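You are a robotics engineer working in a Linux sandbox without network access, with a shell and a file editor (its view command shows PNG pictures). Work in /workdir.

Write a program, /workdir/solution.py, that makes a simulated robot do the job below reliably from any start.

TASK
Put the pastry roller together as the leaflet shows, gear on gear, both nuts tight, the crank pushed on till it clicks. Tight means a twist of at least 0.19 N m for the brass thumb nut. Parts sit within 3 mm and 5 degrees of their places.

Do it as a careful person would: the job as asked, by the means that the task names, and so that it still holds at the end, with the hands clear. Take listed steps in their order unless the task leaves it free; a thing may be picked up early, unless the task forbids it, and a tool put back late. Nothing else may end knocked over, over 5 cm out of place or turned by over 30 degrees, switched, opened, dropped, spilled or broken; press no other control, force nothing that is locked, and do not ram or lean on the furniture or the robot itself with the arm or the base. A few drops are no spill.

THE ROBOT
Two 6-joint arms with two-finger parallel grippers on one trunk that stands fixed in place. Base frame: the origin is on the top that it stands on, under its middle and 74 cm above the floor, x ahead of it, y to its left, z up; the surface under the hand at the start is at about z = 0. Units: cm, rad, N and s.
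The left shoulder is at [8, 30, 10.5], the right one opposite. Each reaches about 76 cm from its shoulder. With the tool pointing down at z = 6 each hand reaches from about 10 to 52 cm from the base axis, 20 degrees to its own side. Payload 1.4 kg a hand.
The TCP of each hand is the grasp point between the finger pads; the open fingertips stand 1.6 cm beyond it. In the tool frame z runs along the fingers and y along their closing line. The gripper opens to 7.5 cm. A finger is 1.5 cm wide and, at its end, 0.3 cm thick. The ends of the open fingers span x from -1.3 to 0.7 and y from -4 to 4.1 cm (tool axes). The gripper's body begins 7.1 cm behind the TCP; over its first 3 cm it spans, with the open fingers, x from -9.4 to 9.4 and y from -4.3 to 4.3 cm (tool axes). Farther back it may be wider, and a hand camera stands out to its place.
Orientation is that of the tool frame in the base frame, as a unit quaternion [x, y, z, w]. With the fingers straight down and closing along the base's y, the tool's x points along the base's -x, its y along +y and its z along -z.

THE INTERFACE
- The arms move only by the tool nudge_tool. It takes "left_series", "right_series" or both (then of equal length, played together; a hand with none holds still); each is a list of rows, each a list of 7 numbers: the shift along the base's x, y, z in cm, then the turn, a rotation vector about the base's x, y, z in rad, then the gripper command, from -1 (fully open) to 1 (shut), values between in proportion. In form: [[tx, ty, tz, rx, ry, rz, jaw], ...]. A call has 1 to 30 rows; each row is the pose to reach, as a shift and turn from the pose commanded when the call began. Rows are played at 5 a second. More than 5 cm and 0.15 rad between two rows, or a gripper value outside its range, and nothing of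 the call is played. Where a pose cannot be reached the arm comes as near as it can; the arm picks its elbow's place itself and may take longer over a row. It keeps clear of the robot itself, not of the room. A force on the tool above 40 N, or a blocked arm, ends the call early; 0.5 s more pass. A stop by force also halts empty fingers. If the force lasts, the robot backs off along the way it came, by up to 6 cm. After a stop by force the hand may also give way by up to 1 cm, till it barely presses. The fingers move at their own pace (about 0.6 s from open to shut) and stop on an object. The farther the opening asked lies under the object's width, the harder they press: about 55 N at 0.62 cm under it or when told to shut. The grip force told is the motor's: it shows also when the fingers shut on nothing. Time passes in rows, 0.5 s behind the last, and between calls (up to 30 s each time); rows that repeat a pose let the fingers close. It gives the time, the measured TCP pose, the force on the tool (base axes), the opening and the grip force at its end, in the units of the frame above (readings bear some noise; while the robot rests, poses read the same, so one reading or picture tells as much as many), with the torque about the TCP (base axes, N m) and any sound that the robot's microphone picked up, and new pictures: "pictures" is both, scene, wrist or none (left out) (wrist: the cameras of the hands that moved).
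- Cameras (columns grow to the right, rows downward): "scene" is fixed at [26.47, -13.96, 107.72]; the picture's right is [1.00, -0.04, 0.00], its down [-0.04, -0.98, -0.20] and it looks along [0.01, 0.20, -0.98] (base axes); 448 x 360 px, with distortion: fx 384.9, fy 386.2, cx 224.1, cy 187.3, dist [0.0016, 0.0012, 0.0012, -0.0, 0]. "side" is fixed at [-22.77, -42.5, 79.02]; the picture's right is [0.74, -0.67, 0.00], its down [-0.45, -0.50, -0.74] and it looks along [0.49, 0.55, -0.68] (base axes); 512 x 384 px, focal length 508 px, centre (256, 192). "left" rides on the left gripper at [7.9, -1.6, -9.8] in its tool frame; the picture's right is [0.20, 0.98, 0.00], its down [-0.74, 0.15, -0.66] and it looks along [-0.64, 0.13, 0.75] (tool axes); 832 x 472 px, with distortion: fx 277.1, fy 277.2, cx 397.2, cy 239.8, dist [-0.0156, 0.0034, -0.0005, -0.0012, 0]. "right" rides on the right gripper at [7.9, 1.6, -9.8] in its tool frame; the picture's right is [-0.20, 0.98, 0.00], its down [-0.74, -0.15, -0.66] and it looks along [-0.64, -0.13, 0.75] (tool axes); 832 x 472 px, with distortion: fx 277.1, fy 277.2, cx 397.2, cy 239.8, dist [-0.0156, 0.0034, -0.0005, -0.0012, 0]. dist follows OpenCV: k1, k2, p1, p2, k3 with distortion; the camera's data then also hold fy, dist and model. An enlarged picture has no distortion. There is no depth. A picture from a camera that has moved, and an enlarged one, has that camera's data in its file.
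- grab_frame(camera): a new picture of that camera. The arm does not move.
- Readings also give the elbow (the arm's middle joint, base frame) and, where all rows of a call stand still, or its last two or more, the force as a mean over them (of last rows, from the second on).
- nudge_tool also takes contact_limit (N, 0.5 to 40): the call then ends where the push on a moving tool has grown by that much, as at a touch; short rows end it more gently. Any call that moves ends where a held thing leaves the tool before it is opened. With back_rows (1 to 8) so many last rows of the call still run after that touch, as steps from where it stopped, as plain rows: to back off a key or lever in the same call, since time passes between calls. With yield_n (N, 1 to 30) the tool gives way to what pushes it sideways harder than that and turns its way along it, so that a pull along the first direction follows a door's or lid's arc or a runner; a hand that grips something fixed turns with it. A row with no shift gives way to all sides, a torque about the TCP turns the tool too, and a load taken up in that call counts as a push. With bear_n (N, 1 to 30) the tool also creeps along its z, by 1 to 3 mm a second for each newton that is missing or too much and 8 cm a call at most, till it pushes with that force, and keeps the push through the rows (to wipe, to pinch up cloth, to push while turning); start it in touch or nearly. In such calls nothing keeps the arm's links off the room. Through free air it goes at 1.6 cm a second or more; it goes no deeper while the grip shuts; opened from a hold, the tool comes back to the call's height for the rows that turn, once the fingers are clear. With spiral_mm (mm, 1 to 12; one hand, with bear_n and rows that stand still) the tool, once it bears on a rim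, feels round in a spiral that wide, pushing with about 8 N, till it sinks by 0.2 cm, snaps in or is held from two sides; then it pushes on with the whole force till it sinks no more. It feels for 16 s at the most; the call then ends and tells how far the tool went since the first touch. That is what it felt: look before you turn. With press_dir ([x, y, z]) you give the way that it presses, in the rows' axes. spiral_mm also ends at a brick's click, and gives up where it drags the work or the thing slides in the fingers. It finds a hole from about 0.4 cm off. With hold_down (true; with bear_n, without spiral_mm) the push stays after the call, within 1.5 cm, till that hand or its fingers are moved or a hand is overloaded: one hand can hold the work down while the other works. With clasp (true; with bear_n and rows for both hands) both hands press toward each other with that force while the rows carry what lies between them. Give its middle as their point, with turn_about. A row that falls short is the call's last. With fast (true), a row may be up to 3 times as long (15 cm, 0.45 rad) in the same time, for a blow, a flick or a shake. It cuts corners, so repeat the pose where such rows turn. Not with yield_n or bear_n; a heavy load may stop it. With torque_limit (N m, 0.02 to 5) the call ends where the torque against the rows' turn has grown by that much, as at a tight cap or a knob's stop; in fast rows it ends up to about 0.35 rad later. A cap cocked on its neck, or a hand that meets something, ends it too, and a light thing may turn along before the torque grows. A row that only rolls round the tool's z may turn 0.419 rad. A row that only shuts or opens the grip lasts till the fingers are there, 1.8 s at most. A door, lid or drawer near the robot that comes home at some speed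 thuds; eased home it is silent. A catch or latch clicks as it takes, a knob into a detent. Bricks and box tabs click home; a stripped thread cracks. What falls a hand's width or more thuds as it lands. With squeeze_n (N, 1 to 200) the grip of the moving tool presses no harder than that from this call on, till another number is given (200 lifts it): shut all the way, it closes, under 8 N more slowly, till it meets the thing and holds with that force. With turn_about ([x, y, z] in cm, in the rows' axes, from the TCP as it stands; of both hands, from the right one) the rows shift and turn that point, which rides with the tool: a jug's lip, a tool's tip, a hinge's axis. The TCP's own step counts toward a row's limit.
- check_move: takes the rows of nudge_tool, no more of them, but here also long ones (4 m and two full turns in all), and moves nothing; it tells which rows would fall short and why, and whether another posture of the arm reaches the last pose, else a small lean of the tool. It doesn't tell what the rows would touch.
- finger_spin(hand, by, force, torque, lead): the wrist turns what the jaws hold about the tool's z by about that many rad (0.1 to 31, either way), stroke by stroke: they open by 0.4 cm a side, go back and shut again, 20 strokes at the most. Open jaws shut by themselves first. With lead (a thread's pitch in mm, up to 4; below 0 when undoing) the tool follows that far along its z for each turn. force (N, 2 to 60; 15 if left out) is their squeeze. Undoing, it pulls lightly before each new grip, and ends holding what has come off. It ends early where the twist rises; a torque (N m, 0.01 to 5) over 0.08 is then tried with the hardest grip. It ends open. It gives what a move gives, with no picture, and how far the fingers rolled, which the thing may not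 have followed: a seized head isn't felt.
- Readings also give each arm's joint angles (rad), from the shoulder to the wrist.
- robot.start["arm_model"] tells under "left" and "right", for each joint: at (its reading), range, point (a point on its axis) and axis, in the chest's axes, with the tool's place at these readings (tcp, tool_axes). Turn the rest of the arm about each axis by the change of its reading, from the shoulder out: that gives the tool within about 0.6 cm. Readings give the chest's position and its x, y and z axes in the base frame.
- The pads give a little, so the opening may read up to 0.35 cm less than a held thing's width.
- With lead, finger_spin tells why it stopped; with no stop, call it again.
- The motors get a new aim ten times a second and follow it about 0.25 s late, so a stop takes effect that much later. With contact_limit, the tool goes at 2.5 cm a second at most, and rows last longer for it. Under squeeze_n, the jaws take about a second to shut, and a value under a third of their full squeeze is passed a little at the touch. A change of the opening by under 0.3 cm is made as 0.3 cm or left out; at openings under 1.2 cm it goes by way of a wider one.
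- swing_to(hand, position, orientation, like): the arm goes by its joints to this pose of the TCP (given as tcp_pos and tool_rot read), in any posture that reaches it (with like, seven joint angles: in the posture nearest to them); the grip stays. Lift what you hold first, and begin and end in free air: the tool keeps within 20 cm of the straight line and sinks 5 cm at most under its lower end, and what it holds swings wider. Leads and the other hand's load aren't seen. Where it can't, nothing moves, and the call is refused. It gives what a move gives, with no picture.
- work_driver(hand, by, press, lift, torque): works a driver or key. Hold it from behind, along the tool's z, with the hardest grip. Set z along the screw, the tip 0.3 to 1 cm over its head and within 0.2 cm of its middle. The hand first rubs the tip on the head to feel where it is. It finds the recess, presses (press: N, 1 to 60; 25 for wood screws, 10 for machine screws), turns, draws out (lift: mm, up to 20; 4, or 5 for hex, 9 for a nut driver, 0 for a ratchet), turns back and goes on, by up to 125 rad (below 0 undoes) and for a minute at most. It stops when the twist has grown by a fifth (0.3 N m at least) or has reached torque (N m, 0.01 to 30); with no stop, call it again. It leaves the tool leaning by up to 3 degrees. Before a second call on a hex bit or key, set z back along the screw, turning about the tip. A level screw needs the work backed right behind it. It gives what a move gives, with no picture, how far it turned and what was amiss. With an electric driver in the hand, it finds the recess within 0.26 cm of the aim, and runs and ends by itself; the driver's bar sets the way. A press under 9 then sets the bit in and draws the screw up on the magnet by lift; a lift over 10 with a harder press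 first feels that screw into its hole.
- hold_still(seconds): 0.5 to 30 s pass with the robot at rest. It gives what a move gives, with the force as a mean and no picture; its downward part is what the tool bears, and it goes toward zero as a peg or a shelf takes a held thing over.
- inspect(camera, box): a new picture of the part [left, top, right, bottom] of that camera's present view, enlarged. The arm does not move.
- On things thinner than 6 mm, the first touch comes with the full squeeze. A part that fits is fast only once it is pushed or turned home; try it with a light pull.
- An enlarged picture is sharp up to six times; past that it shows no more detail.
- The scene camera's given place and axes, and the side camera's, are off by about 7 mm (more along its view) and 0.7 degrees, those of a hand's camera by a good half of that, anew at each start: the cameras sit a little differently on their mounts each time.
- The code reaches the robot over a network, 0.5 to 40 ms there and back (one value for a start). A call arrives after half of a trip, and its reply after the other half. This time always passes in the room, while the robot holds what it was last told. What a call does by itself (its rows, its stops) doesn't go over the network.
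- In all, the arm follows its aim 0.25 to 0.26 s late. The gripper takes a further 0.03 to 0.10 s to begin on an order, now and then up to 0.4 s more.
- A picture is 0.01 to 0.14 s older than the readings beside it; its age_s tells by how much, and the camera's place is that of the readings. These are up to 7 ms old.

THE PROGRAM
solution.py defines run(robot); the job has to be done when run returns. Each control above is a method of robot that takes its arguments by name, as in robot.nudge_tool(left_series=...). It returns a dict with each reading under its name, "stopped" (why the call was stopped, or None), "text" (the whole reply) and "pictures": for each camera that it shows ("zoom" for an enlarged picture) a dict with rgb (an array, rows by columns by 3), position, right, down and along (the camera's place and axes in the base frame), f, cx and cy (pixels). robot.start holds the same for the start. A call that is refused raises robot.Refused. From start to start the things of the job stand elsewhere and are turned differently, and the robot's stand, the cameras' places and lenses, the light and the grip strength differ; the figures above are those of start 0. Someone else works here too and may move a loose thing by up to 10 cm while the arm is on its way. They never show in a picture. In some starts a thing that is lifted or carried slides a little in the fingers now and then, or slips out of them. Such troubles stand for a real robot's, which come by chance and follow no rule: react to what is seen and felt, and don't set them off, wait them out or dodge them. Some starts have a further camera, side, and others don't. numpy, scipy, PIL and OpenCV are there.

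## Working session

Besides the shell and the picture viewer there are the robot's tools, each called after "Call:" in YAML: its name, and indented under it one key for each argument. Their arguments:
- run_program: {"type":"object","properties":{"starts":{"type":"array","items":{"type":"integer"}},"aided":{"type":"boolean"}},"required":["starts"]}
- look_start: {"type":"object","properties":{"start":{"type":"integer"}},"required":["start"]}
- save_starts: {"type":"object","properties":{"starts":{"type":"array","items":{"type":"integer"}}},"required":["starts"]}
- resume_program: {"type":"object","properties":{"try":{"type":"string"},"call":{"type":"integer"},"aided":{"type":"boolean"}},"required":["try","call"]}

Start 0 reads:
time: 0.0
left_tcp_pos: [39.59, 29.47, 11.23]
left_tool_rot: [0.0, 1.0, -0.003, -0.01]
left_force: [0.0, -0.3, -0.3]
left_wrist_torque: [0.01, 0.01, 0.0]
left_opening: 7.49
left_finger_force: 0.1
left_joint angles: [0.01, 0.442, 0.0, 1.337, 1.382, 1.564, 0.01]
left_elbow: [19.29, 29.87, 34.4]
right_tcp_pos: [39.59, -29.48, 11.9]
right_tool_rot: [0.0, 1.0, 0.004, -0.019]
right_force: [-1.0, 0.3, 0.1]
right_wrist_torque: [-0.01, 0.0, -0.02]
right_opening: 7.49
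right_finger_force: 0.1
right_joint angles: [0.01, 0.461, 0.0, 1.288, 1.431, 1.564, 0.01]
right_elbow: [19.7, -29.91, 34.09]
chest position: [0.01, -0.01, 10.5]
chest axes: [[1.0, 0.0, 0.0], [0.0, 1.0, 0.0], [0.0, 0.0, 1.0]]
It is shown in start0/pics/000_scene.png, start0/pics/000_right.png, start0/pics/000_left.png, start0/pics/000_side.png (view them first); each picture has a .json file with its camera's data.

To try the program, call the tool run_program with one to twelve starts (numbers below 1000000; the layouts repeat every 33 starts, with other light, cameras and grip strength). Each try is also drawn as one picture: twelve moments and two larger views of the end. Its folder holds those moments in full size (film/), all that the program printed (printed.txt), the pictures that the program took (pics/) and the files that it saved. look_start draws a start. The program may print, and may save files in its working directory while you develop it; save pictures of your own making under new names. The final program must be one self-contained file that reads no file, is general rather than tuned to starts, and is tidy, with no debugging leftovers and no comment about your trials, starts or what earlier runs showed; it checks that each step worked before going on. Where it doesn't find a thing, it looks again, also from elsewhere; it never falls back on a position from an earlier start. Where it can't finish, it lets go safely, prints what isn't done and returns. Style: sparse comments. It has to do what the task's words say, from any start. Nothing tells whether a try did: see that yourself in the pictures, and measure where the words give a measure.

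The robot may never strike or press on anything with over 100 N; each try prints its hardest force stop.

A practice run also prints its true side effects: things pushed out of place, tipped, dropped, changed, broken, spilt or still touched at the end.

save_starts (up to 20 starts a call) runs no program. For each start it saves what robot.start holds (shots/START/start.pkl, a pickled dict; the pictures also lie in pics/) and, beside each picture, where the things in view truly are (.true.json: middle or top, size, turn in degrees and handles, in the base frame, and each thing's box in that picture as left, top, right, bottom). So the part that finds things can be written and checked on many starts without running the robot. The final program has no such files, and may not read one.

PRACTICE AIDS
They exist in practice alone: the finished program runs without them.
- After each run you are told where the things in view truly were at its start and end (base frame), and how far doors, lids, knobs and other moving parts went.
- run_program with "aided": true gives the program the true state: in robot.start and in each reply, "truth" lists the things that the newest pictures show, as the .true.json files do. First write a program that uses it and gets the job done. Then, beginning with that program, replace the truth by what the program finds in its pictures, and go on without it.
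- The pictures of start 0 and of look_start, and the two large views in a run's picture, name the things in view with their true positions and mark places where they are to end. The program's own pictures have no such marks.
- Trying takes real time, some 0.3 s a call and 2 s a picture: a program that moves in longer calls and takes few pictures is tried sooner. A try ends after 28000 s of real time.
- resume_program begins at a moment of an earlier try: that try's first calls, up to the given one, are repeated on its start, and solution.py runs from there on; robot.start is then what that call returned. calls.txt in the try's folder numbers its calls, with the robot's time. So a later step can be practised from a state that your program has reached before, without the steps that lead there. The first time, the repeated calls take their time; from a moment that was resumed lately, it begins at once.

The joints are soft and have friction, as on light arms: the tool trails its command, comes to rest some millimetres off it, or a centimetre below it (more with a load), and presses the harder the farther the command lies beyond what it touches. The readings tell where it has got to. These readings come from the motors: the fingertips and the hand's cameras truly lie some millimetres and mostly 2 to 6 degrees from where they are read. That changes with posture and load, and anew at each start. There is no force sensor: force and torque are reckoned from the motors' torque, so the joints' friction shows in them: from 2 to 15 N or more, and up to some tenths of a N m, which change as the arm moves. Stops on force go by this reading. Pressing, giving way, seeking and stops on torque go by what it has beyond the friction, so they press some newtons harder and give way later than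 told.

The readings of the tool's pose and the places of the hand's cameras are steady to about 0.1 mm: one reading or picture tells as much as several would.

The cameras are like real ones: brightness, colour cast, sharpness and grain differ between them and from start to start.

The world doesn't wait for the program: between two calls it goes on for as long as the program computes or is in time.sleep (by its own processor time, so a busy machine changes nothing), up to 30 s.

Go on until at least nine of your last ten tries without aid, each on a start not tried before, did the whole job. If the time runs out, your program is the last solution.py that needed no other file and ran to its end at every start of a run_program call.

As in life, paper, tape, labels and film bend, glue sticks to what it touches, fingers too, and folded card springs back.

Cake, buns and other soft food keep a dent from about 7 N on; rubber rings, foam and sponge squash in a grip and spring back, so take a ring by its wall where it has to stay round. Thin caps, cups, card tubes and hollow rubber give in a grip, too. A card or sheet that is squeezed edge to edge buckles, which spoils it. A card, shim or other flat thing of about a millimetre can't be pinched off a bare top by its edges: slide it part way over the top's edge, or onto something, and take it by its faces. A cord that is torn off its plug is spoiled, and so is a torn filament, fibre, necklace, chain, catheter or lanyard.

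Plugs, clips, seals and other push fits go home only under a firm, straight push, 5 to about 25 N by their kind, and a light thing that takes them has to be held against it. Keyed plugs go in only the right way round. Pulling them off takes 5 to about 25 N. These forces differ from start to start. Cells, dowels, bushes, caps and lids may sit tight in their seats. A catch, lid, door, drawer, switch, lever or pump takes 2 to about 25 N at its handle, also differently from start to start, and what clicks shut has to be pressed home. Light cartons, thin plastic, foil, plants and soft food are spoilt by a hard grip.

```bash
cd /workdir; ls -laR . | head -50; cat start0/pics/*.json; nproc; python3 -c "import numpy, scipy, cv2; print(numpy.__version__, scipy.__version__, cv2.__version__)"; pip list 2>/dev/null
```

```text
.:
total 16
drwxr-xr-x  4 agent agent 4096 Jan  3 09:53 .
drwxr-xr-x 22 root  root  4096 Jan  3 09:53 ..
drwxr-xr-x  2 agent agent 4096 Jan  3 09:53 pics
drwxr-xr-x  3 agent agent 4096 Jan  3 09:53 start0

./pics:
total 8
drwxr-xr-x 2 agent agent 4096 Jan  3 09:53 .
drwxr-xr-x 4 agent agent 4096 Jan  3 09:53 ..

./start0:
total 12
drwxr-xr-x 3 agent agent 4096 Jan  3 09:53 .
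drwxr-xr-x 4 agent agent 4096 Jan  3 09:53 ..
drwxr-xr-x 2 agent agent 4096 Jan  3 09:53 pics

./start0/pics:
total 1532
drwxr-xr-x 2 agent agent   4096 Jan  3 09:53 .
drwxr-xr-x 3 agent agent   4096 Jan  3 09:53 ..
-rw-r--r-- 1 agent agent    276 Jan  1  1970 000_left.json
-rw-r--r-- 1 agent agent 471960 Jan  1  1970 000_left.png
-rw-r--r-- 1 agent agent    276 Jan  1  1970 000_right.json
-rw-r--r-- 1 agent agent 435710 Jan  1  1970 000_right.png
-rw-r--r-- 1 agent agent    272 Jan  1  1970 000_scene.json
-rw-r--r-- 1 agent agent 268520 Jan  1  1970 000_scene.png
-rw-r--r-- 1 agent agent    195 Jan  1  1970 000_side.json
-rw-r--r-- 1 agent agent 357645 Jan  1  1970 000_side.png
{"position": [31.93, 28.04, 21.19], "right": [-0.2026, 0.9792, -0.0014], "down": [0.7531, 0.1567, 0.6389], "along": [0.6259, 0.1284, -0.7692], "f": 277.1, "cx": 397.2, "cy": 239.8, "fy": 277.2, "dist": [-0.0156, 0.0034, -0.0005, -0.0012, 0], "model": "radial", "age_s": 0.081}{"position": [32.17, -27.9, 21.97], "right": [0.2038, 0.979, -0.0014], "down": [0.7642, -0.1582, 0.6252], "along": [0.6119, -0.1285, -0.7804], "f": 277.1, "cx": 397.2, "cy": 239.8, "fy": 277.2, "dist": [-0.0156, 0.0034, -0.0005, -0.0012, 0], "model": "radial", "age_s": 0.101}{"position": [26.47, -13.96, 107.72], "right": [0.9991, -0.0428, 0.0], "down": [-0.0419, -0.9783, -0.2028], "along": [0.0087, 0.2026, -0.9792], "f": 384.9, "cx": 224.1, "cy": 187.3, "fy": 386.2, "dist": [0.0016, 0.0012, 0.0012, -0.0, 0], "model": "radial", "age_s": 0.084}{"position": [-22.77, -42.5, 79.02], "right": [0.7445, -0.6677, 0.0], "down": [-0.4525, -0.5045, -0.7354], "along": [0.491, 0.5474, -0.6777], "f": 507.9, "cx": 256.0, "cy": 192.0, "age_s": 0.095}2
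2.3.5 1.16.1 4.12.0
```

View /workdir/start0/pics/000_scene.png

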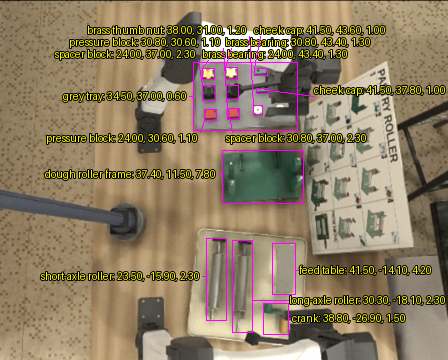

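View /workdir/start0/pics/000_right.png

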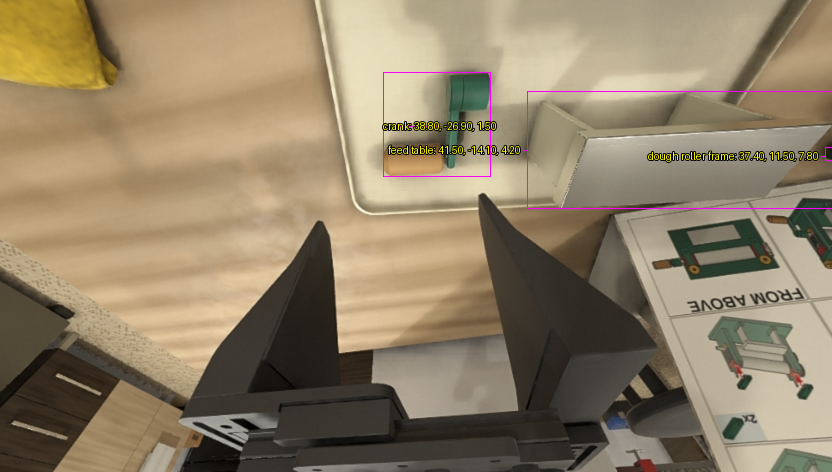

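View /workdir/start0/pics/000_left.png

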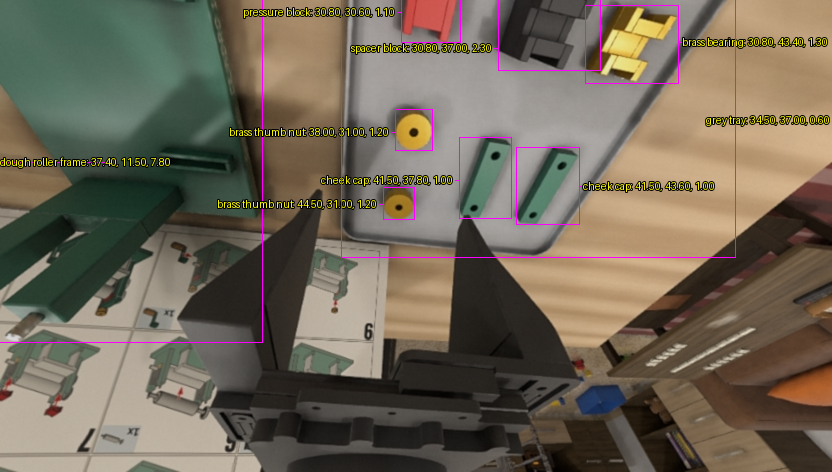

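View /workdir/start0/pics/000_side.png

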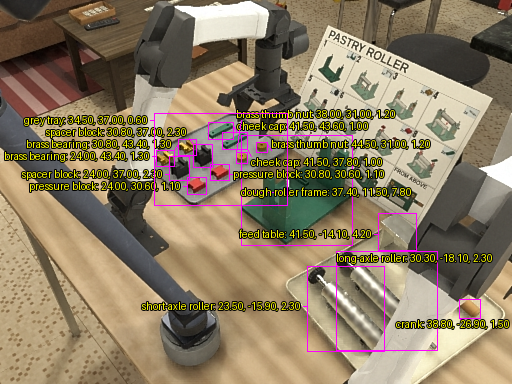

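Call:
save_starts:
  starts: [0,1,2,3,4,5,6,7,8,9,10,11,12,13,14,15,16,17,18,19]

```text
shots/0: start.pkl, pics/000_scene.true.json, pics/000_right.true.json, pics/000_left.true.json, pics/000_side.true.json
shots/1: start.pkl, pics/000_scene.true.json, pics/000_right.true.json, pics/000_left.true.json, pics/000_side.true.json
shots/2: start.pkl, pics/000_scene.true.json, pics/000_right.true.json, pics/000_left.true.json, pics/000_side.true.json
shots/3: start.pkl, pics/000_scene.true.json, pics/000_right.true.json, pics/000_left.true.json, pics/000_side.true.json
shots/4: start.pkl, pics/000_scene.true.json, pics/000_right.true.json, pics/000_left.true.json, pics/000_side.true.json
shots/5: start.pkl, pics/000_scene.true.json, pics/000_right.true.json, pics/000_left.true.json, pics/000_side.true.json
shots/6: start.pkl, pics/000_scene.true.json, pics/000_right.true.json, pics/000_left.true.json, pics/000_side.true.json
shots/7: start.pkl, pics/000_scene.true.json, pics/000_right.true.json, pics/000_left.true.json, pics/000_side.true.json
shots/8: start.pkl, pics/000_scene.true.json, pics/000_right.true.json, pics/000_left.true.json, pics/000_side.true.json
shots/9: start.pkl, pics/000_scene.true.json, pics/000_right.true.json, pics/000_left.true.json, pics/000_side.true.json
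shots/10: start.pkl, pics/000_scene.true.json, pics/000_right.true.json, pics/000_left.true.json, pics/000_side.true.json
shots/11: start.pkl, pics/000_scene.true.json, pics/000_right.true.json, pics/000_left.true.json, pics/000_side.true.json
shots/12: start.pkl, pics/000_scene.true.json, pics/000_right.true.json, pics/000_left.true.json, pics/000_side.true.json
shots/13: start.pkl, pics/000_scene.true.json, pics/000_right.true.json, pics/000_left.true.json, pics/000_side.true.json
shots/14: start.pkl, pics/000_scene.true.json, pics/000_right.true.json, pics/000_left.true.json, pics/000_side.true.json
shots/15: start.pkl, pics/000_scene.true.json, pics/000_right.true.json, pics/000_left.true.json, pics/000_side.true.json
shots/16: start.pkl, pics/000_scene.true.json, pics/000_right.true.json, pics/000_left.true.json, pics/000_side.true.json
shots/17: start.pkl, pics/000_scene.true.json, pics/000_right.true.json, pics/000_left.true.json, pics/000_side.true.json
shots/18: start.pkl, pics/000_scene.true.json, pics/000_right.true.json, pics/000_left.true.json, pics/000_side.true.json
shots/19: start.pkl, pics/000_scene.true.json, pics/000_right.true.json, pics/000_left.true.json, pics/000_side.true.json
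```

Call:
look_start:
  start: 1

```text
time: 0.0
left_tcp_pos: [39.67, 29.49, 11.27]
left_tool_rot: [-0.001, 1.0, -0.004, -0.009]
left_force: [-0.4, 0.2, 0.3]
left_wrist_torque: [-0.01, -0.02, -0.01]
left_opening: 7.49
left_finger_force: 0.1
left_joint angles: [0.009, 0.442, 0.0, 1.335, 1.381, 1.562, 0.01]
left_elbow: [19.31, 29.89, 34.41]
right_tcp_pos: [39.69, -29.46, 11.87]
right_tool_rot: [0.0, 1.0, 0.004, -0.017]
right_force: [-0.2, 0.2, 0.0]
right_wrist_torque: [0.03, 0.01, -0.01]
right_opening: 7.49
right_finger_force: 0.0
right_joint angles: [0.009, 0.461, 0.0, 1.286, 1.429, 1.562, 0.01]
right_elbow: [19.71, -29.9, 34.1]
chest position: [-0.0, 0.0, 10.5]
chest axes: [[1.0, 0.0, 0.0], [0.0, 1.0, 0.0], [0.0, 0.0, 1.0]]
pictures: runs/002_start1/pics/000_scene.png, runs/002_start1/pics/000_right.png, runs/002_start1/pics/000_left.png, runs/002_start1/pics/000_side.png
```

View /workdir/runs/002_start1/pics/000_side.png

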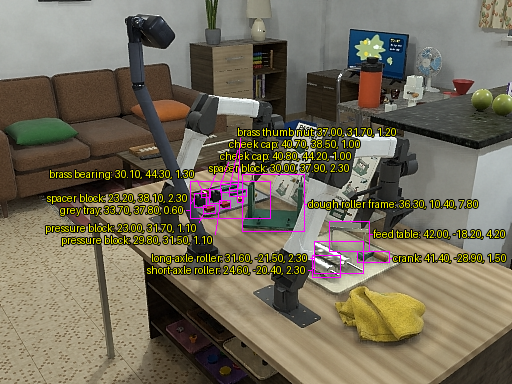

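Call:
save_starts:
  starts: [20,21,22,23,24,25,26,27,28,29,30,31,32,33,34,35]

```text
shots/20: start.pkl, pics/000_scene.true.json, pics/000_right.true.json, pics/000_left.true.json, pics/000_side.true.json
shots/21: start.pkl, pics/000_scene.true.json, pics/000_right.true.json, pics/000_left.true.json, pics/000_side.true.json
shots/22: start.pkl, pics/000_scene.true.json, pics/000_right.true.json, pics/000_left.true.json, pics/000_side.true.json
shots/23: start.pkl, pics/000_scene.true.json, pics/000_right.true.json, pics/000_left.true.json, pics/000_side.true.json
shots/24: start.pkl, pics/000_scene.true.json, pics/000_right.true.json, pics/000_left.true.json, pics/000_side.true.json
shots/25: start.pkl, pics/000_scene.true.json, pics/000_right.true.json, pics/000_left.true.json, pics/000_side.true.json
shots/26: start.pkl, pics/000_scene.true.json, pics/000_right.true.json, pics/000_left.true.json, pics/000_side.true.json
shots/27: start.pkl, pics/000_scene.true.json, pics/000_right.true.json, pics/000_left.true.json, pics/000_side.true.json
shots/28: start.pkl, pics/000_scene.true.json, pics/000_right.true.json, pics/000_left.true.json, pics/000_side.true.json
shots/29: start.pkl, pics/000_scene.true.json, pics/000_right.true.json, pics/000_left.true.json, pics/000_side.true.json
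shots/30: start.pkl, pics/000_scene.true.json, pics/000_right.true.json, pics/000_left.true.json, pics/000_side.true.json
shots/31: start.pkl, pics/000_scene.true.json, pics/000_right.true.json, pics/000_left.true.json, pics/000_side.true.json
shots/32: start.pkl, pics/000_scene.true.json, pics/000_right.true.json, pics/000_left.true.json, pics/000_side.true.json
shots/33: start.pkl, pics/000_scene.true.json, pics/000_right.true.json, pics/000_left.true.json, pics/000_side.true.json
shots/34: start.pkl, pics/000_scene.true.json, pics/000_right.true.json, pics/000_left.true.json, pics/000_side.true.json
shots/35: start.pkl, pics/000_scene.true.json, pics/000_right.true.json, pics/000_left.true.json, pics/000_side.true.json
```

```bash
cd /workdir; mkdir -p tmp; python3 - <<'E'
import pickle, json, numpy as np, cv2, os
ims=[]
for i in range(36):
    s=pickle.load(open(f'shots/{i}/start.pkl','rb'))
    T={}
    for c in s['pictures']:
        for t in json.load(open(f'shots/{i}/pics/000_{c}.true.json'))['things']:
            T[(t['name'],tuple(t['centre']))]=t
    sc=s['pictures']['scene']
    print(i,list(s['pictures']),sc['position'],sc['along'],sc['f'],sc['rgb'].shape, s['pictures']['left']['f'],s['pictures']['left']['rgb'].shape, s['left_tcp_pos'],s['chest position'])
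    for k,t in T.items():
        if t['name'] in('dough roller frame','long-axle roller','short-axle roller','feed table','crank','grey tray') or t['name'] not in ('brass bearing','spacer block','pressure block','cheek cap','brass thumb nut'):
            print('    ',t['name'],t['centre'],t['size'],t['yaw'],t['tilt'])
    ims.append(cv2.resize(sc['rgb'],(448,360)))
for k in range(3):
    g=np.vstack([np.hstack(ims[k*12+r*4:k*12+r*4+4]) for r in range(3)])
    cv2.imwrite(f'tmp/scenes{k}.png',g[:,:,::-1])
E
```

```text
0 ['scene', 'right', 'left', 'side'] [ 26.47 -13.96 107.72] [ 0.0087  0.2026 -0.9792] 384.9 (360, 448, 3) 277.1 (472, 832, 3) [39.59, 29.47, 11.23] [0.01, -0.01, 10.5]
     dough roller frame [37.4, 11.5, 7.8] [21.0, 14.0, 15.6] -179.0 0
     long-axle roller [30.3, -18.1, 2.3] [3.6, 3.6, 23.4] 172.0 90
     short-axle roller [23.5, -15.9, 2.3] [3.6, 3.6, 21.0] 171.0 90
     feed table [41.5, -14.1, 4.2] [12.0, 4.2, 7.5] -98.0 0
     crank [38.8, -26.9, 1.5] [6.6, 2.2, 7.0] -8.0 90
     grey tray [34.5, 37.0, 0.6] [22.0, 30.0, 1.2] -90.0 0
1 ['scene', 'right', 'left', 'side'] [ 24.26 -15.31 108.62] [ 0.0083  0.2109 -0.9775] 395.0 (360, 448, 3) 277.1 (472, 832, 3) [39.67, 29.49, 11.27] [-0.0, 0.0, 10.5]
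     dough roller frame [36.3, 10.4, 7.8] [21.0, 14.0, 15.6] -46.0 0
     long-axle roller [31.6, -21.5, 2.3] [3.6, 3.6, 23.4] 179.0 90
     short-axle roller [24.6, -20.4, 2.3] [3.6, 3.6, 21.0] -179.0 90
     feed table [42.0, -18.2, 4.2] [12.0, 4.2, 7.5] -48.0 0
     crank [41.4, -28.9, 1.5] [6.6, 2.2, 7.0] 1.0 90
     grey tray [33.7, 37.8, 0.6] [22.0, 30.0, 1.2] -91.0 0
2 ['scene', 'right', 'left', 'side'] [  3.23 -12.18 106.74] [ 0.2272  0.2388 -0.9441] 434.9 (360, 448, 3) 277.1 (472, 832, 3) [39.72, 29.45, 11.13] [-0.0, -0.0, 10.49]
     dough roller frame [28.1, 9.4, 7.8] [21.0, 14.0, 15.6] 47.0 0
     long-axle roller [31.6, -21.9, 2.3] [3.6, 3.6, 23.4] -179.0 90
     short-axle roller [24.6, -21.0, 2.3] [3.6, 3.6, 21.0] -177.0 90
     feed table [42.7, -16.8, 4.2] [12.0, 4.2, 7.5] -59.0 0
     crank [41.7, -29.0, 1.5] [6.6, 2.2, 7.0] 3.0 90
     grey tray [34.3, 36.1, 0.6] [22.0, 30.0, 1.2] -90.0 0
3 ['scene', 'right', 'left', 'side'] [  5.26 -14.49 107.03] [ 0.1827  0.2503 -0.9508] 458.0 (360, 448, 3) 277.1 (472, 832, 3) [39.69, 29.46, 10.32] [0.02, 0.0, 10.49]
     dough roller frame [32.0, 10.5, 7.8] [21.0, 14.0, 15.6] 144.0 0
     long-axle roller [30.4, -21.8, 2.3] [3.6, 3.6, 23.4] -173.0 90
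     short-axle roller [23.4, -21.5, 2.3] [3.6, 3.6, 21.0] -173.0 90
     feed table [40.2, -15.0, 4.2] [12.0, 4.2, 7.5] -83.0 0
     crank [41.0, -28.0, 1.5] [6.6, 2.2, 7.0] 7.0 90
     grey tray [34.5, 37.0, 0.6] [22.0, 30.0, 1.2] -90.0 0
4 ['scene', 'right', 'left', 'side'] [-22.46 -62.26 113.48] [ 0.3398  0.5201 -0.7836] 493.4 (360, 448, 3) 277.1 (472, 832, 3) [39.46, 29.51, 11.18] [0.01, -0.0, 10.5]
     dough roller frame [25.6, 9.0, 7.8] [21.0, 14.0, 15.6] -123.0 0
     long-axle roller [29.6, -19.7, 2.3] [3.6, 3.6, 23.4] 177.0 90
     short-axle roller [22.6, -18.3, 2.3] [3.6, 3.6, 21.0] 179.0 90
     feed table [39.3, -15.5, 4.2] [12.0, 4.2, 7.5] -81.0 0
     crank [39.0, -27.5, 1.5] [6.6, 2.2, 7.0] -2.0 90
     grey tray [33.3, 36.0, 0.6] [22.0, 30.0, 1.2] -90.0 0
5 ['scene', 'right', 'left', 'side'] [ 43.55 -25.43 111.81] [-0.2154  0.037  -0.9758] 454.1 (360, 448, 3) 277.1 (472, 832, 3) [39.23, 29.51, 11.79] [-0.0, -0.01, 10.5]
     dough roller frame [27.8, -20.5, 7.8] [21.0, 14.0, 15.6] -38.0 0
     long-axle roller [31.4, -52.0, 2.3] [3.6, 3.6, 23.4] -176.0 90
     short-axle roller [24.3, -51.3, 2.3] [3.6, 3.6, 21.0] -177.0 90
     feed table [41.5, -45.9, 4.2] [12.0, 4.2, 7.5] -86.0 0
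     crank [41.6, -58.9, 1.5] [6.6, 2.2, 7.0] 4.0 90
     roller leaflet [60.2, -19.4, 13.3] [42.0, 19.3, 26.5] -90.0 0
6 ['scene', 'right', 'left', 'side'] [  5.32  14.27 111.77] [ 0.1835 -0.0066 -0.983 ] 443.6 (360, 448, 3) 277.1 (472, 832, 3) [17.08, 53.48, 13.62] [0.01, -0.01, 10.52]
     dough roller frame [35.9, 18.8, 7.8] [21.0, 14.0, 15.6] 19.0 0
     long-axle roller [30.9, -11.9, 2.3] [3.6, 3.6, 23.4] -176.0 90
     short-axle roller [23.8, -11.2, 2.3] [3.6, 3.6, 21.0] -175.0 90
     feed table [42.4, -3.3, 4.2] [12.0, 4.2, 7.5] -104.0 0
     crank [41.1, -18.6, 1.5] [6.6, 2.2, 7.0] 4.0 90
     cream tray [32.9, -11.7, 0.6] [28.0, 30.0, 1.2] -86.0 0
7 ['scene', 'right', 'left', 'side'] [ -0.16 -23.24 109.53] [ 0.2889  0.0604 -0.9555] 452.2 (360, 448, 3) 277.1 (472, 832, 3) [39.45, 29.54, 10.84] [0.01, -0.03, 10.5]
     dough roller frame [30.1, -17.3, 7.8] [21.0, 14.0, 15.6] 153.0 0
     long-axle roller [29.0, -48.7, 2.3] [3.6, 3.6, 23.4] 175.0 90
     short-axle roller [22.2, -46.9, 2.3] [3.6, 3.6, 21.0] 174.0 90
     feed table [40.0, -44.2, 4.2] [12.0, 4.2, 7.5] -95.0 0
     crank [38.0, -57.1, 1.5] [6.6, 2.2, 7.0] -5.0 90
     cream tray [31.0, -48.9, 0.6] [28.0, 30.0, 1.2] -95.0 0
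8 ['scene', 'right', 'left', 'side'] [  4.74  -9.08 105.7 ] [ 0.1951  0.2053 -0.9591] 426.4 (360, 448, 3) 277.1 (472, 832, 3) [39.68, 29.46, 11.18] [-0.0, 0.01, 10.52]
     dough roller frame [36.8, 15.4, 7.8] [21.0, 14.0, 15.6] 10.0 0
     long-axle roller [30.2, -17.6, 2.3] [3.6, 3.6, 23.4] 175.0 90
     short-axle roller [23.3, -15.9, 2.3] [3.6, 3.6, 21.0] 175.0 90
     feed table [41.1, -13.0, 4.2] [12.0, 4.2, 7.5] -94.0 0
     crank [39.3, -25.9, 1.5] [6.6, 2.2, 7.0] -4.0 90
     grey tray [33.7, 36.7, 0.6] [22.0, 30.0, 1.2] -90.0 0
9 ['scene', 'right', 'left', 'side'] [ 36.2   -3.85 109.22] [-0.1156  0.1467 -0.9824] 337.1 (360, 448, 3) 277.1 (472, 832, 3) [39.68, 29.53, 11.18] [0.0, 0.01, 10.5]
     dough roller frame [31.4, 8.7, 7.8] [21.0, 14.0, 15.6] 141.0 0
     long-axle roller [31.3, -21.3, 2.3] [3.6, 3.6, 23.4] 180.0 90
     short-axle roller [24.3, -20.4, 2.3] [3.6, 3.6, 21.0] -177.0 90
     feed table [41.8, -19.6, 4.2] [12.0, 4.2, 7.5] 20.0 0
     crank [41.3, -28.4, 1.5] [6.6, 2.2, 7.0] 2.0 90
     grey tray [33.6, 37.1, 0.6] [22.0, 30.0, 1.2] -94.0 0
10 ['scene', 'right', 'left', 'side'] [ 34.   -22.16 105.59] [-0.0337  0.3096 -0.9503] 368.5 (360, 448, 3) 277.1 (472, 832, 3) [39.72, 29.45, 11.22] [0.01, -0.0, 10.52]
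     dough roller frame [37.5, 10.8, 7.8] [21.0, 14.0, 15.6] -2.0 0
     long-axle roller [31.5, -20.4, 2.3] [3.6, 3.6, 23.4] 179.0 90
     short-axle roller [24.5, -19.2, 2.3] [3.6, 3.6, 21.0] -179.0 90
     feed table [40.7, -12.6, 4.2] [12.0, 4.2, 7.5] 129.0 0
     crank [41.1, -27.9, 1.5] [6.6, 2.2, 7.0] 0.0 90
     grey tray [34.5, 37.0, 0.6] [22.0, 30.0, 1.2] -90.0 0
11 ['scene', 'right', 'left', 'side'] [ 15.1  -20.96 105.59] [ 0.0749  0.289  -0.9544] 447.1 (360, 448, 3) 277.1 (472, 832, 3) [39.56, 29.47, 11.29] [0.0, -0.01, 10.49]
     dough roller frame [34.9, 9.3, 7.8] [21.0, 14.0, 15.6] -59.0 0
     long-axle roller [29.4, -20.6, 2.3] [3.6, 3.6, 23.4] -177.0 90
     short-axle roller [22.4, -20.0, 2.3] [3.6, 3.6, 21.0] -174.0 90
     feed table [42.1, -14.3, 4.2] [12.0, 4.2, 7.5] 101.0 0
     crank [39.7, -27.3, 1.5] [6.6, 2.2, 7.0] 5.0 90
     grey tray [33.6, 36.4, 0.6] [22.0, 30.0, 1.2] -91.0 0
12 ['scene', 'right', 'left', 'side'] [  3.49   4.57 108.32] [ 0.2557 -0.1343 -0.9574] 393.0 (360, 448, 3) 277.1 (472, 832, 3) [39.77, 29.46, 11.4] [0.01, 0.01, 10.5]
     dough roller frame [29.8, -17.5, 7.8] [21.0, 14.0, 15.6] 161.0 0
     long-axle roller [30.6, -48.1, 2.3] [3.6, 3.6, 23.4] 178.0 90
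     short-axle roller [23.6, -46.9, 2.3] [3.6, 3.6, 21.0] -179.0 90
     feed table [39.8, -44.7, 4.2] [12.0, 4.2, 7.5] -3.0 0
     crank [40.4, -55.5, 1.5] [6.6, 2.2, 7.0] 0.0 90Traceback (most recent call last):
  File "<stdin>", line 13, in <module>
KeyError: 'size'
```

View /workdir/tmp/scenes0.png

```text
The path /workdir/tmp/scenes0.png does not exist. Please provide a valid path.
```

```bash
cd /workdir; python3 - <<'E'
import pickle, json, numpy as np, cv2, os
ims=[]
for i in range(36):
    s=pickle.load(open(f'shots/{i}/start.pkl','rb'))
    T={}
    for c in s['pictures']:
        for t in json.load(open(f'shots/{i}/pics/000_{c}.true.json'))['things']:
            if 'size' not in t: print('  ??',t); continue
            T[(t['name'],tuple(t['centre']))]=t
    sc=s['pictures']['scene']
    g=lambda n:[ (t['centre'][:2],t['yaw']) for t in T.values() if t['name']==n]
    print(i,len(s['pictures']),sc['position'].round(0),round(sc['f']),'L',np.round(s['left_tcp_pos']),'R',np.round(s['right_tcp_pos']),'F',g('dough roller frame'),'LR',g('long-axle roller'),'FT',g('feed table'),'G',g('grey tray'),'N',g('brass thumb nut')[:1], [k[0] for k in T if k[0] not in ('brass bearing','spacer block','pressure block','cheek cap','brass thumb nut','dough roller frame','long-axle roller','short-axle roller','feed table','crank','grey tray','cream tray')])
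    ims.append(cv2.resize(sc['rgb'],(448,360)))
for k in range(3):
    g=np.vstack([np.hstack(ims[k*12+r*4:k*12+r*4+4]) for r in range(3)])
    cv2.imwrite(f'tmp/scenes{k}.png',g[:,:,::-1])
E
```

```text
0 4 [ 26. -14. 108.] 385 L [40. 29. 11.] R [ 40. -29.  12.] F [([37.4, 11.5], -179.0)] LR [([30.3, -18.1], 172.0)] FT [([41.5, -14.1], -98.0)] G [([34.5, 37.0], -90.0)] N [([38.0, 31.0], -90.0)] []
1 4 [ 24. -15. 109.] 395 L [40. 29. 11.] R [ 40. -29.  12.] F [([36.3, 10.4], -46.0)] LR [([31.6, -21.5], 179.0)] FT [([42.0, -18.2], -48.0)] G [([33.7, 37.8], -91.0)] N [([37.0, 31.7], -91.0)] []
2 4 [  3. -12. 107.] 435 L [40. 29. 11.] R [ 40. -30.  12.] F [([28.1, 9.4], 47.0)] LR [([31.6, -21.9], -179.0)] FT [([42.7, -16.8], -59.0)] G [([34.3, 36.1], -90.0)] N [([37.8, 30.1], -90.0)] []
3 4 [  5. -14. 107.] 458 L [40. 29. 10.] R [ 40. -30.  12.] F [([32.0, 10.5], 144.0)] LR [([30.4, -21.8], -173.0)] FT [([40.2, -15.0], -83.0)] G [([34.5, 37.0], -90.0)] N [([38.0, 31.0], -90.0)] []
4 4 [-22. -62. 113.] 493 L [39. 30. 11.] R [ 40. -29.  12.] F [([25.6, 9.0], -123.0)] LR [([29.6, -19.7], 177.0)] FT [([39.3, -15.5], -81.0)] G [([33.3, 36.0], -90.0)] N [([36.7, 30.0], -90.0)] []
5 4 [ 44. -25. 112.] 454 L [39. 30. 12.] R [ 39. -29.  12.] F [([27.8, -20.5], -38.0)] LR [([31.4, -52.0], -176.0)] FT [([41.5, -45.9], -86.0)] G [] N [([37.2, 1.4], -92.0)] ['roller leaflet']
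6 4 [  5.  14. 112.] 444 L [17. 53. 14.] R [ 40. -29.  13.] F [([35.9, 18.8], 19.0)] LR [([30.9, -11.9], -176.0)] FT [([42.4, -3.3], -104.0)] G [] N [([38.0, 41.0], -90.0)] []
7 4 [ -0. -23. 110.] 452 L [39. 30. 11.] R [ 16. -54.  13.] F [([30.1, -17.3], 153.0)] LR [([29.0, -48.7], 175.0)] FT [([40.0, -44.2], -95.0)] G [] N [([37.1, 0.7], -92.0)] []
8 4 [  5.  -9. 106.] 426 L [40. 29. 11.] R [ 40. -30.  12.] F [([36.8, 15.4], 10.0)] LR [([30.2, -17.6], 175.0)] FT [([41.1, -13.0], -94.0)] G [([33.7, 36.7], -90.0)] N [([37.2, 30.7], -90.0)] []
9 4 [ 36.  -4. 109.] 337 L [40. 30. 11.] R [ 40. -29.  12.] F [([31.4, 8.7], 141.0)] LR [([31.3, -21.3], 180.0)] FT [([41.8, -19.6], 20.0)] G [([33.6, 37.1], -94.0)] N [([36.7, 30.9], -94.0)] []
10 4 [ 34. -22. 106.] 368 L [40. 29. 11.] R [ 40. -29.  12.] F [([37.5, 10.8], -2.0)] LR [([31.5, -20.4], 179.0)] FT [([40.7, -12.6], 129.0)] G [([34.5, 37.0], -90.0)] N [([38.0, 31.0], -90.0)] []
11 4 [ 15. -21. 106.] 447 L [40. 29. 11.] R [ 40. -29.  12.] F [([34.9, 9.3], -59.0)] LR [([29.4, -20.6], -177.0)] FT [([42.1, -14.3], 101.0)] G [([33.6, 36.4], -91.0)] N [([37.0, 30.3], -91.0)] []
  ?? {'name': 'yellow t-shirt', 'centre': [21.2, -80.0, 2.2], 'corners': [[21.5, -89.5, 1.7], [31.8, -76.9, 1.0], [15.6, -68.4, 0.5], [10.1, -81.8, 1.5]], 'top_z': 6.5, 'own_corners': [[16.1, -82.3, 0.3], [21.6, -79.4, 0.2], [24.4, -86.2, 0.1], [16.8, -68.5, 0.2]], 'lies_open': 0.22, 'neck': [25.7, -76.5, 0.2], 'box': [418, 103, 458, 151]}
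  ?? {'name': 'yellow t-shirt', 'centre': [21.2, -80.0, 2.2], 'corners': [[21.5, -89.5, 1.7], [31.8, -76.9, 1.0], [15.6, -68.4, 0.5], [10.1, -81.8, 1.5]], 'top_z': 6.5, 'own_corners': [[16.1, -82.3, 0.3], [21.6, -79.4, 0.2], [24.4, -86.2, 0.1], [16.8, -68.5, 0.2]], 'lies_open': 0.22, 'neck': [25.7, -76.5, 0.2], 'box': [55, 71, 337, 300]}
  ?? {'name': 'yellow t-shirt', 'centre': [21.2, -80.0, 2.2], 'corners': [[21.5, -89.5, 1.7], [31.8, -76.9, 1.0], [15.6, -68.4, 0.5], [10.1, -81.8, 1.5]], 'top_z': 6.5, 'own_corners': [[16.1, -82.3, 0.3], [21.6, -79.4, 0.2], [24.4, -86.2, 0.1], [16.8, -68.5, 0.2]], 'lies_open': 0.22, 'neck': [25.7, -76.5, 0.2]}
  ?? {'name': 'yellow t-shirt', 'centre': [21.2, -80.0, 2.2], 'corners': [[21.5, -89.5, 1.7], [31.8, -76.9, 1.0], [15.6, -68.4, 0.5], [10.1, -81.8, 1.5]], 'top_z': 6.5, 'own_corners': [[16.1, -82.3, 0.3], [21.6, -79.4, 0.2], [24.4, -86.2, 0.1], [16.8, -68.5, 0.2]], 'lies_open': 0.22, 'neck': [25.7, -76.5, 0.2], 'box': [276, 348, 399, 384]}
12 4 [  3.   5. 108.] 393 L [40. 29. 11.] R [ 19. -63.  12.] F [([29.8, -17.5], 161.0)] LR [([30.6, -48.1], 178.0)] FT [([39.8, -44.7], -3.0)] G [] N [([37.6, 0.4], -86.0)] []
13 4 [ 34.   1. 110.] 376 L [39. 29. 11.] R [ 40. -30.  12.] F [([35.5, 15.4], -5.0)] LR [([29.5, -20.0], 171.0)] FT [([41.1, -14.2], -120.0)] G [([32.9, 37.0], -90.0)] N [([36.4, 31.0], -90.0)] []
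14 4 [  2. -14. 104.] 408 L [40. 29. 11.] R [ 40. -29.  12.] F [([36.2, 9.4], -73.0)] LR [([30.9, -20.0], 177.0)] FT [([46.9, -15.6], -4.0)] G [([33.9, 36.3], -92.0)] N [([37.2, 30.2], -92.0)] []
15 4 [ 57. -25. 144.] 493 L [40. 29. 11.] R [ 40. -29.  12.] F [([28.5, -19.0], -36.0)] LR [([31.1, -51.1], -177.0)] FT [([45.2, -45.9], 177.0)] G [] N [([36.9, 0.4], -94.0)] ['roller leaflet']
16 4 [ -0. -20. 103.] 428 L [40. 30. 11.] R [ 40. -30.  12.] F [([34.7, 5.8], 15.0)] LR [([29.4, -20.0], 179.0)] FT [([43.4, -17.4], 6.0)] G [([34.5, 37.0], -90.0)] N [([38.0, 31.0], -90.0)] []
17 4 [ 22. -25. 105.] 441 L [40. 29. 11.] R [ 40. -29.  12.] F [([36.4, 15.1], 9.0)] LR [([29.4, -20.1], -168.0)] FT [([38.5, -12.5], -78.0)] G [([34.5, 37.0], -90.0)] N [([38.0, 31.0], -90.0)] []
18 4 [  7. -18. 111.] 428 L [40. 29. 12.] R [ 39. -22.  12.] F [([36.2, -20.1], 141.0)] LR [([29.8, -50.4], -170.0)] FT [([39.2, -43.2], -80.0)] G [] N [([37.2, -0.6], -91.0)] ['roller leaflet']
19 4 [ 23. -19. 105.] 434 L [40. 30. 11.] R [ 40. -29.  12.] F [([35.8, 12.3], -36.0)] LR [([29.8, -17.7], 178.0)] FT [([40.5, -12.6], -92.0)] G [([34.5, 37.0], -90.0)] N [([38.0, 31.0], -90.0)] []
  ?? {'name': 'yellow t-shirt', 'centre': [21.2, -80.0, 2.2], 'corners': [[21.5, -89.5, 1.7], [31.8, -76.9, 1.0], [15.6, -68.4, 0.5], [10.1, -81.8, 1.5]], 'top_z': 6.5, 'own_corners': [[16.1, -82.3, 0.3], [21.6, -79.4, 0.2], [24.4, -86.2, 0.1], [16.8, -68.5, 0.2]], 'lies_open': 0.22, 'neck': [25.7, -76.5, 0.2]}
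  ?? {'name': 'yellow t-shirt', 'centre': [21.2, -80.0, 2.2], 'corners': [[21.5, -89.5, 1.7], [31.8, -76.9, 1.0], [15.6, -68.4, 0.5], [10.1, -81.8, 1.5]], 'top_z': 6.5, 'own_corners': [[16.1, -82.3, 0.3], [21.6, -79.4, 0.2], [24.4, -86.2, 0.1], [16.8, -68.5, 0.2]], 'lies_open': 0.22, 'neck': [25.7, -76.5, 0.2], 'box': [42, 85, 329, 313]}
  ?? {'name': 'yellow t-shirt', 'centre': [21.2, -80.0, 2.2], 'corners': [[21.5, -89.5, 1.7], [31.8, -76.9, 1.0], [15.6, -68.4, 0.5], [10.1, -81.8, 1.5]], 'top_z': 6.5, 'own_corners': [[16.1, -82.3, 0.3], [21.6, -79.4, 0.2], [24.4, -86.2, 0.1], [16.8, -68.5, 0.2]], 'lies_open': 0.22, 'neck': [25.7, -76.5, 0.2]}
  ?? {'name': 'yellow t-shirt', 'centre': [21.2, -80.0, 2.2], 'corners': [[21.5, -89.5, 1.7], [31.8, -76.9, 1.0], [15.6, -68.4, 0.5], [10.1, -81.8, 1.5]], 'top_z': 6.5, 'own_corners': [[16.1, -82.3, 0.3], [21.6, -79.4, 0.2], [24.4, -86.2, 0.1], [16.8, -68.5, 0.2]], 'lies_open': 0.22, 'neck': [25.7, -76.5, 0.2], 'box': [497, 170, 512, 201]}
20 4 [ -7.  -3. 106.] 427 L [40. 29. 10.] R [ 19. -63.  12.] F [([29.3, -19.1], -10.0)] LR [([30.1, -48.3], 170.0)] FT [([44.8, -49.3], -14.0)] G [] N [([37.2, -0.1], -90.0)] []
21 4 [ 20.  56. 134.] 493 L [40. 30. 11.] R [ 40. -30.  12.] F [([33.3, 9.5], 157.0)] LR [([29.1, -18.1], -179.0)] FT [([39.5, -12.4], -89.0)] G [([33.6, 36.1], -95.0)] N [([36.6, 29.8], -95.0)] []
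22 4 [ 31. -10. 109.] 344 L [40. 29. 11.] R [ 40. -29.  12.] F [([29.4, 7.3], 100.0)] LR [([31.3, -19.9], 180.0)] FT [([40.8, -11.3], 162.0)] G [([33.9, 37.4], -87.0)] N [([37.7, 31.6], -87.0)] []
23 4 [ 35. -23. 105.] 371 L [40. 29. 11.] R [ 40. -29.  12.] F [([35.9, 11.4], 68.0)] LR [([29.1, -19.4], 173.0)] FT [([39.2, -16.6], 4.0)] G [([34.5, 37.0], -90.0)] N [([38.0, 31.0], -90.0)] []
24 4 [ 28. -11. 108.] 369 L [39. 29. 12.] R [ 40. -30.  12.] F [([29.4, 9.9], 179.0)] LR [([30.9, -19.0], 173.0)] FT [([44.2, -16.1], 89.0)] G [([34.5, 37.0], -90.0)] N [([38.0, 31.0], -90.0)] []
25 4 [-26. -47.  73.] 464 L [40. 29. 11.] R [ 40. -29.  12.] F [([37.1, 10.3], -113.0)] LR [([32.5, -20.5], 180.0)] FT [([43.0, -15.0], -90.0)] G [([33.8, 37.2], -92.0)] N [([37.0, 31.0], -92.0)] []
26 4 [  6. -19. 105.] 426 L [40. 29. 11.] R [ 40. -30.  12.] F [([30.9, 10.8], 67.0)] LR [([29.9, -19.4], 169.0)] FT [([44.8, -11.6], -89.0)] G [([34.5, 37.0], -90.0)] N [([38.0, 31.0], -90.0)] []
27 4 [-28. -15. 138.] 493 L [40. 30. 11.] R [ 40. -30.  12.] F [([27.9, -19.5], -40.0)] LR [([29.2, -49.9], 176.0)] FT [([44.6, -48.4], -176.0)] G [] N [([36.7, 0.3], -88.0)] []
28 4 [ 18. -16. 108.] 422 L [39. 30. 11.] R [ 40. -29.  13.] F [([27.5, 10.0], -139.0)] LR [([32.5, -20.5], 179.0)] FT [([39.9, -10.2], 74.0)] G [([34.5, 37.0], -90.0)] N [([38.0, 31.0], -90.0)] []
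29 4 [  5. -42. 108.] 388 L [40. 29. 11.] R [ 39. -30.  12.] F [([29.0, -18.7], -40.0)] LR [([29.8, -49.4], 168.0)] FT [([40.9, -43.4], 12.0)] G [] N [([38.0, 1.0], -90.0)] ['roller leaflet']
30 4 [ 33. -24. 105.] 374 L [40. 29. 11.] R [ 40. -30.  12.] F [([33.3, 8.7], 108.0)] LR [([29.3, -20.2], 178.0)] FT [([44.9, -18.0], -164.0)] G [([34.5, 37.0], -90.0)] N [([38.0, 31.0], -90.0)] []
31 4 [ 28.  -9. 108.] 341 L [40. 29. 11.] R [ 40. -30.  12.] F [([31.4, 8.4], 96.0)] LR [([30.9, -19.4], -177.0)] FT [([40.5, -9.8], 155.0)] G [([33.1, 36.5], -94.0)] N [([36.3, 30.3], -94.0)] []
32 4 [  3. -23. 103.] 487 L [40. 29. 11.] R [ 40. -29.  12.] F [([33.6, 12.7], 21.0)] LR [([31.4, -20.6], 180.0)] FT [([42.3, -9.6], -89.0)] G [([33.7, 37.6], -93.0)] N [([36.8, 31.4], -93.0)] []
33 4 [ 45.  39. 139.] 493 L [40. 29. 11.] R [ 40. -30.  12.] F [([37.4, 11.5], -179.0)] LR [([30.3, -18.1], 172.0)] FT [([41.5, -14.1], -98.0)] G [([34.5, 37.0], -90.0)] N [([38.0, 31.0], -90.0)] []
34 4 [ 50.  47. 137.] 493 L [40. 29. 11.] R [ 40. -29.  12.] F [([36.3, 10.4], -46.0)] LR [([31.6, -21.5], 179.0)] FT [([42.0, -18.2], -48.0)] G [([33.7, 37.8], -91.0)] N [([37.0, 31.7], -91.0)] []
35 4 [  6. -23. 105.] 467 L [40. 29. 11.] R [ 40. -30.  12.] F [([28.1, 9.4], 47.0)] LR [([31.6, -21.9], -179.0)] FT [([42.7, -16.8], -59.0)] G [([34.3, 36.1], -90.0)] N [([37.8, 30.1], -90.0)] []
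```

View /workdir/tmp/scenes0.png

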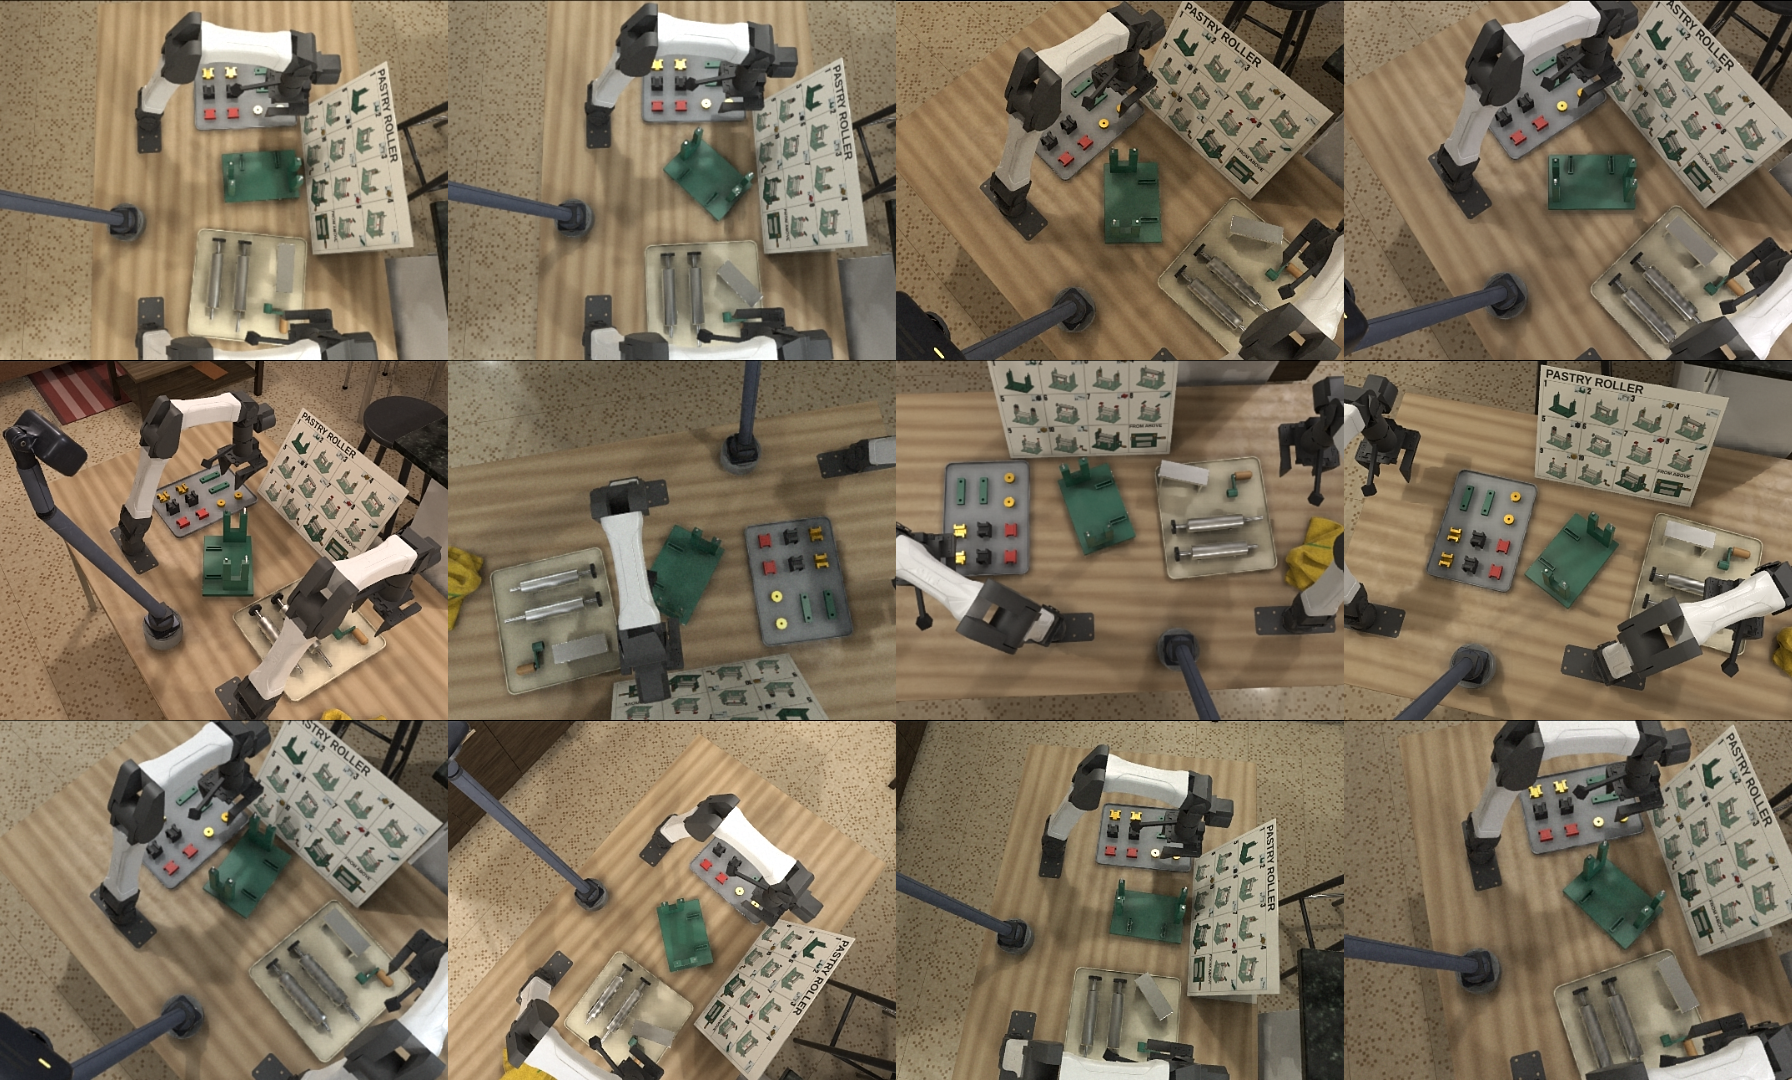

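```bash
cd /workdir; cat > solution.py <<'E'
import numpy as np
def run(robot):
    print(robot.start.keys())
    print([m for m in dir(robot) if not m.startswith('_')])
    print(robot.start.get('truth'))
    r=robot.inspect(camera='side', box=[310,20,410,120]); print(r['text']); print({k:v for k,v in r['pictures']['zoom'].items() if k!='rgb'}, r['pictures']['zoom']['rgb'].shape)
    robot.inspect(camera='side', box=[380,40,490,150])
    robot.inspect(camera='side', box=[300,90,400,190])
    robot.inspect(camera='side', box=[360,120,470,230])
    robot.inspect(camera='side', box=[235,130,355,250])
    robot.inspect(camera='side', box=[150,115,280,210])
    robot.inspect(camera='side', box=[295,210,445,360])
    robot.inspect(camera='scene', box=[300,55,420,255])
    robot.inspect(camera='left', box=[380,0,700,240])
    robot.inspect(camera='right', box=[370,50,600,220])
E
```

```text
(no output)
```

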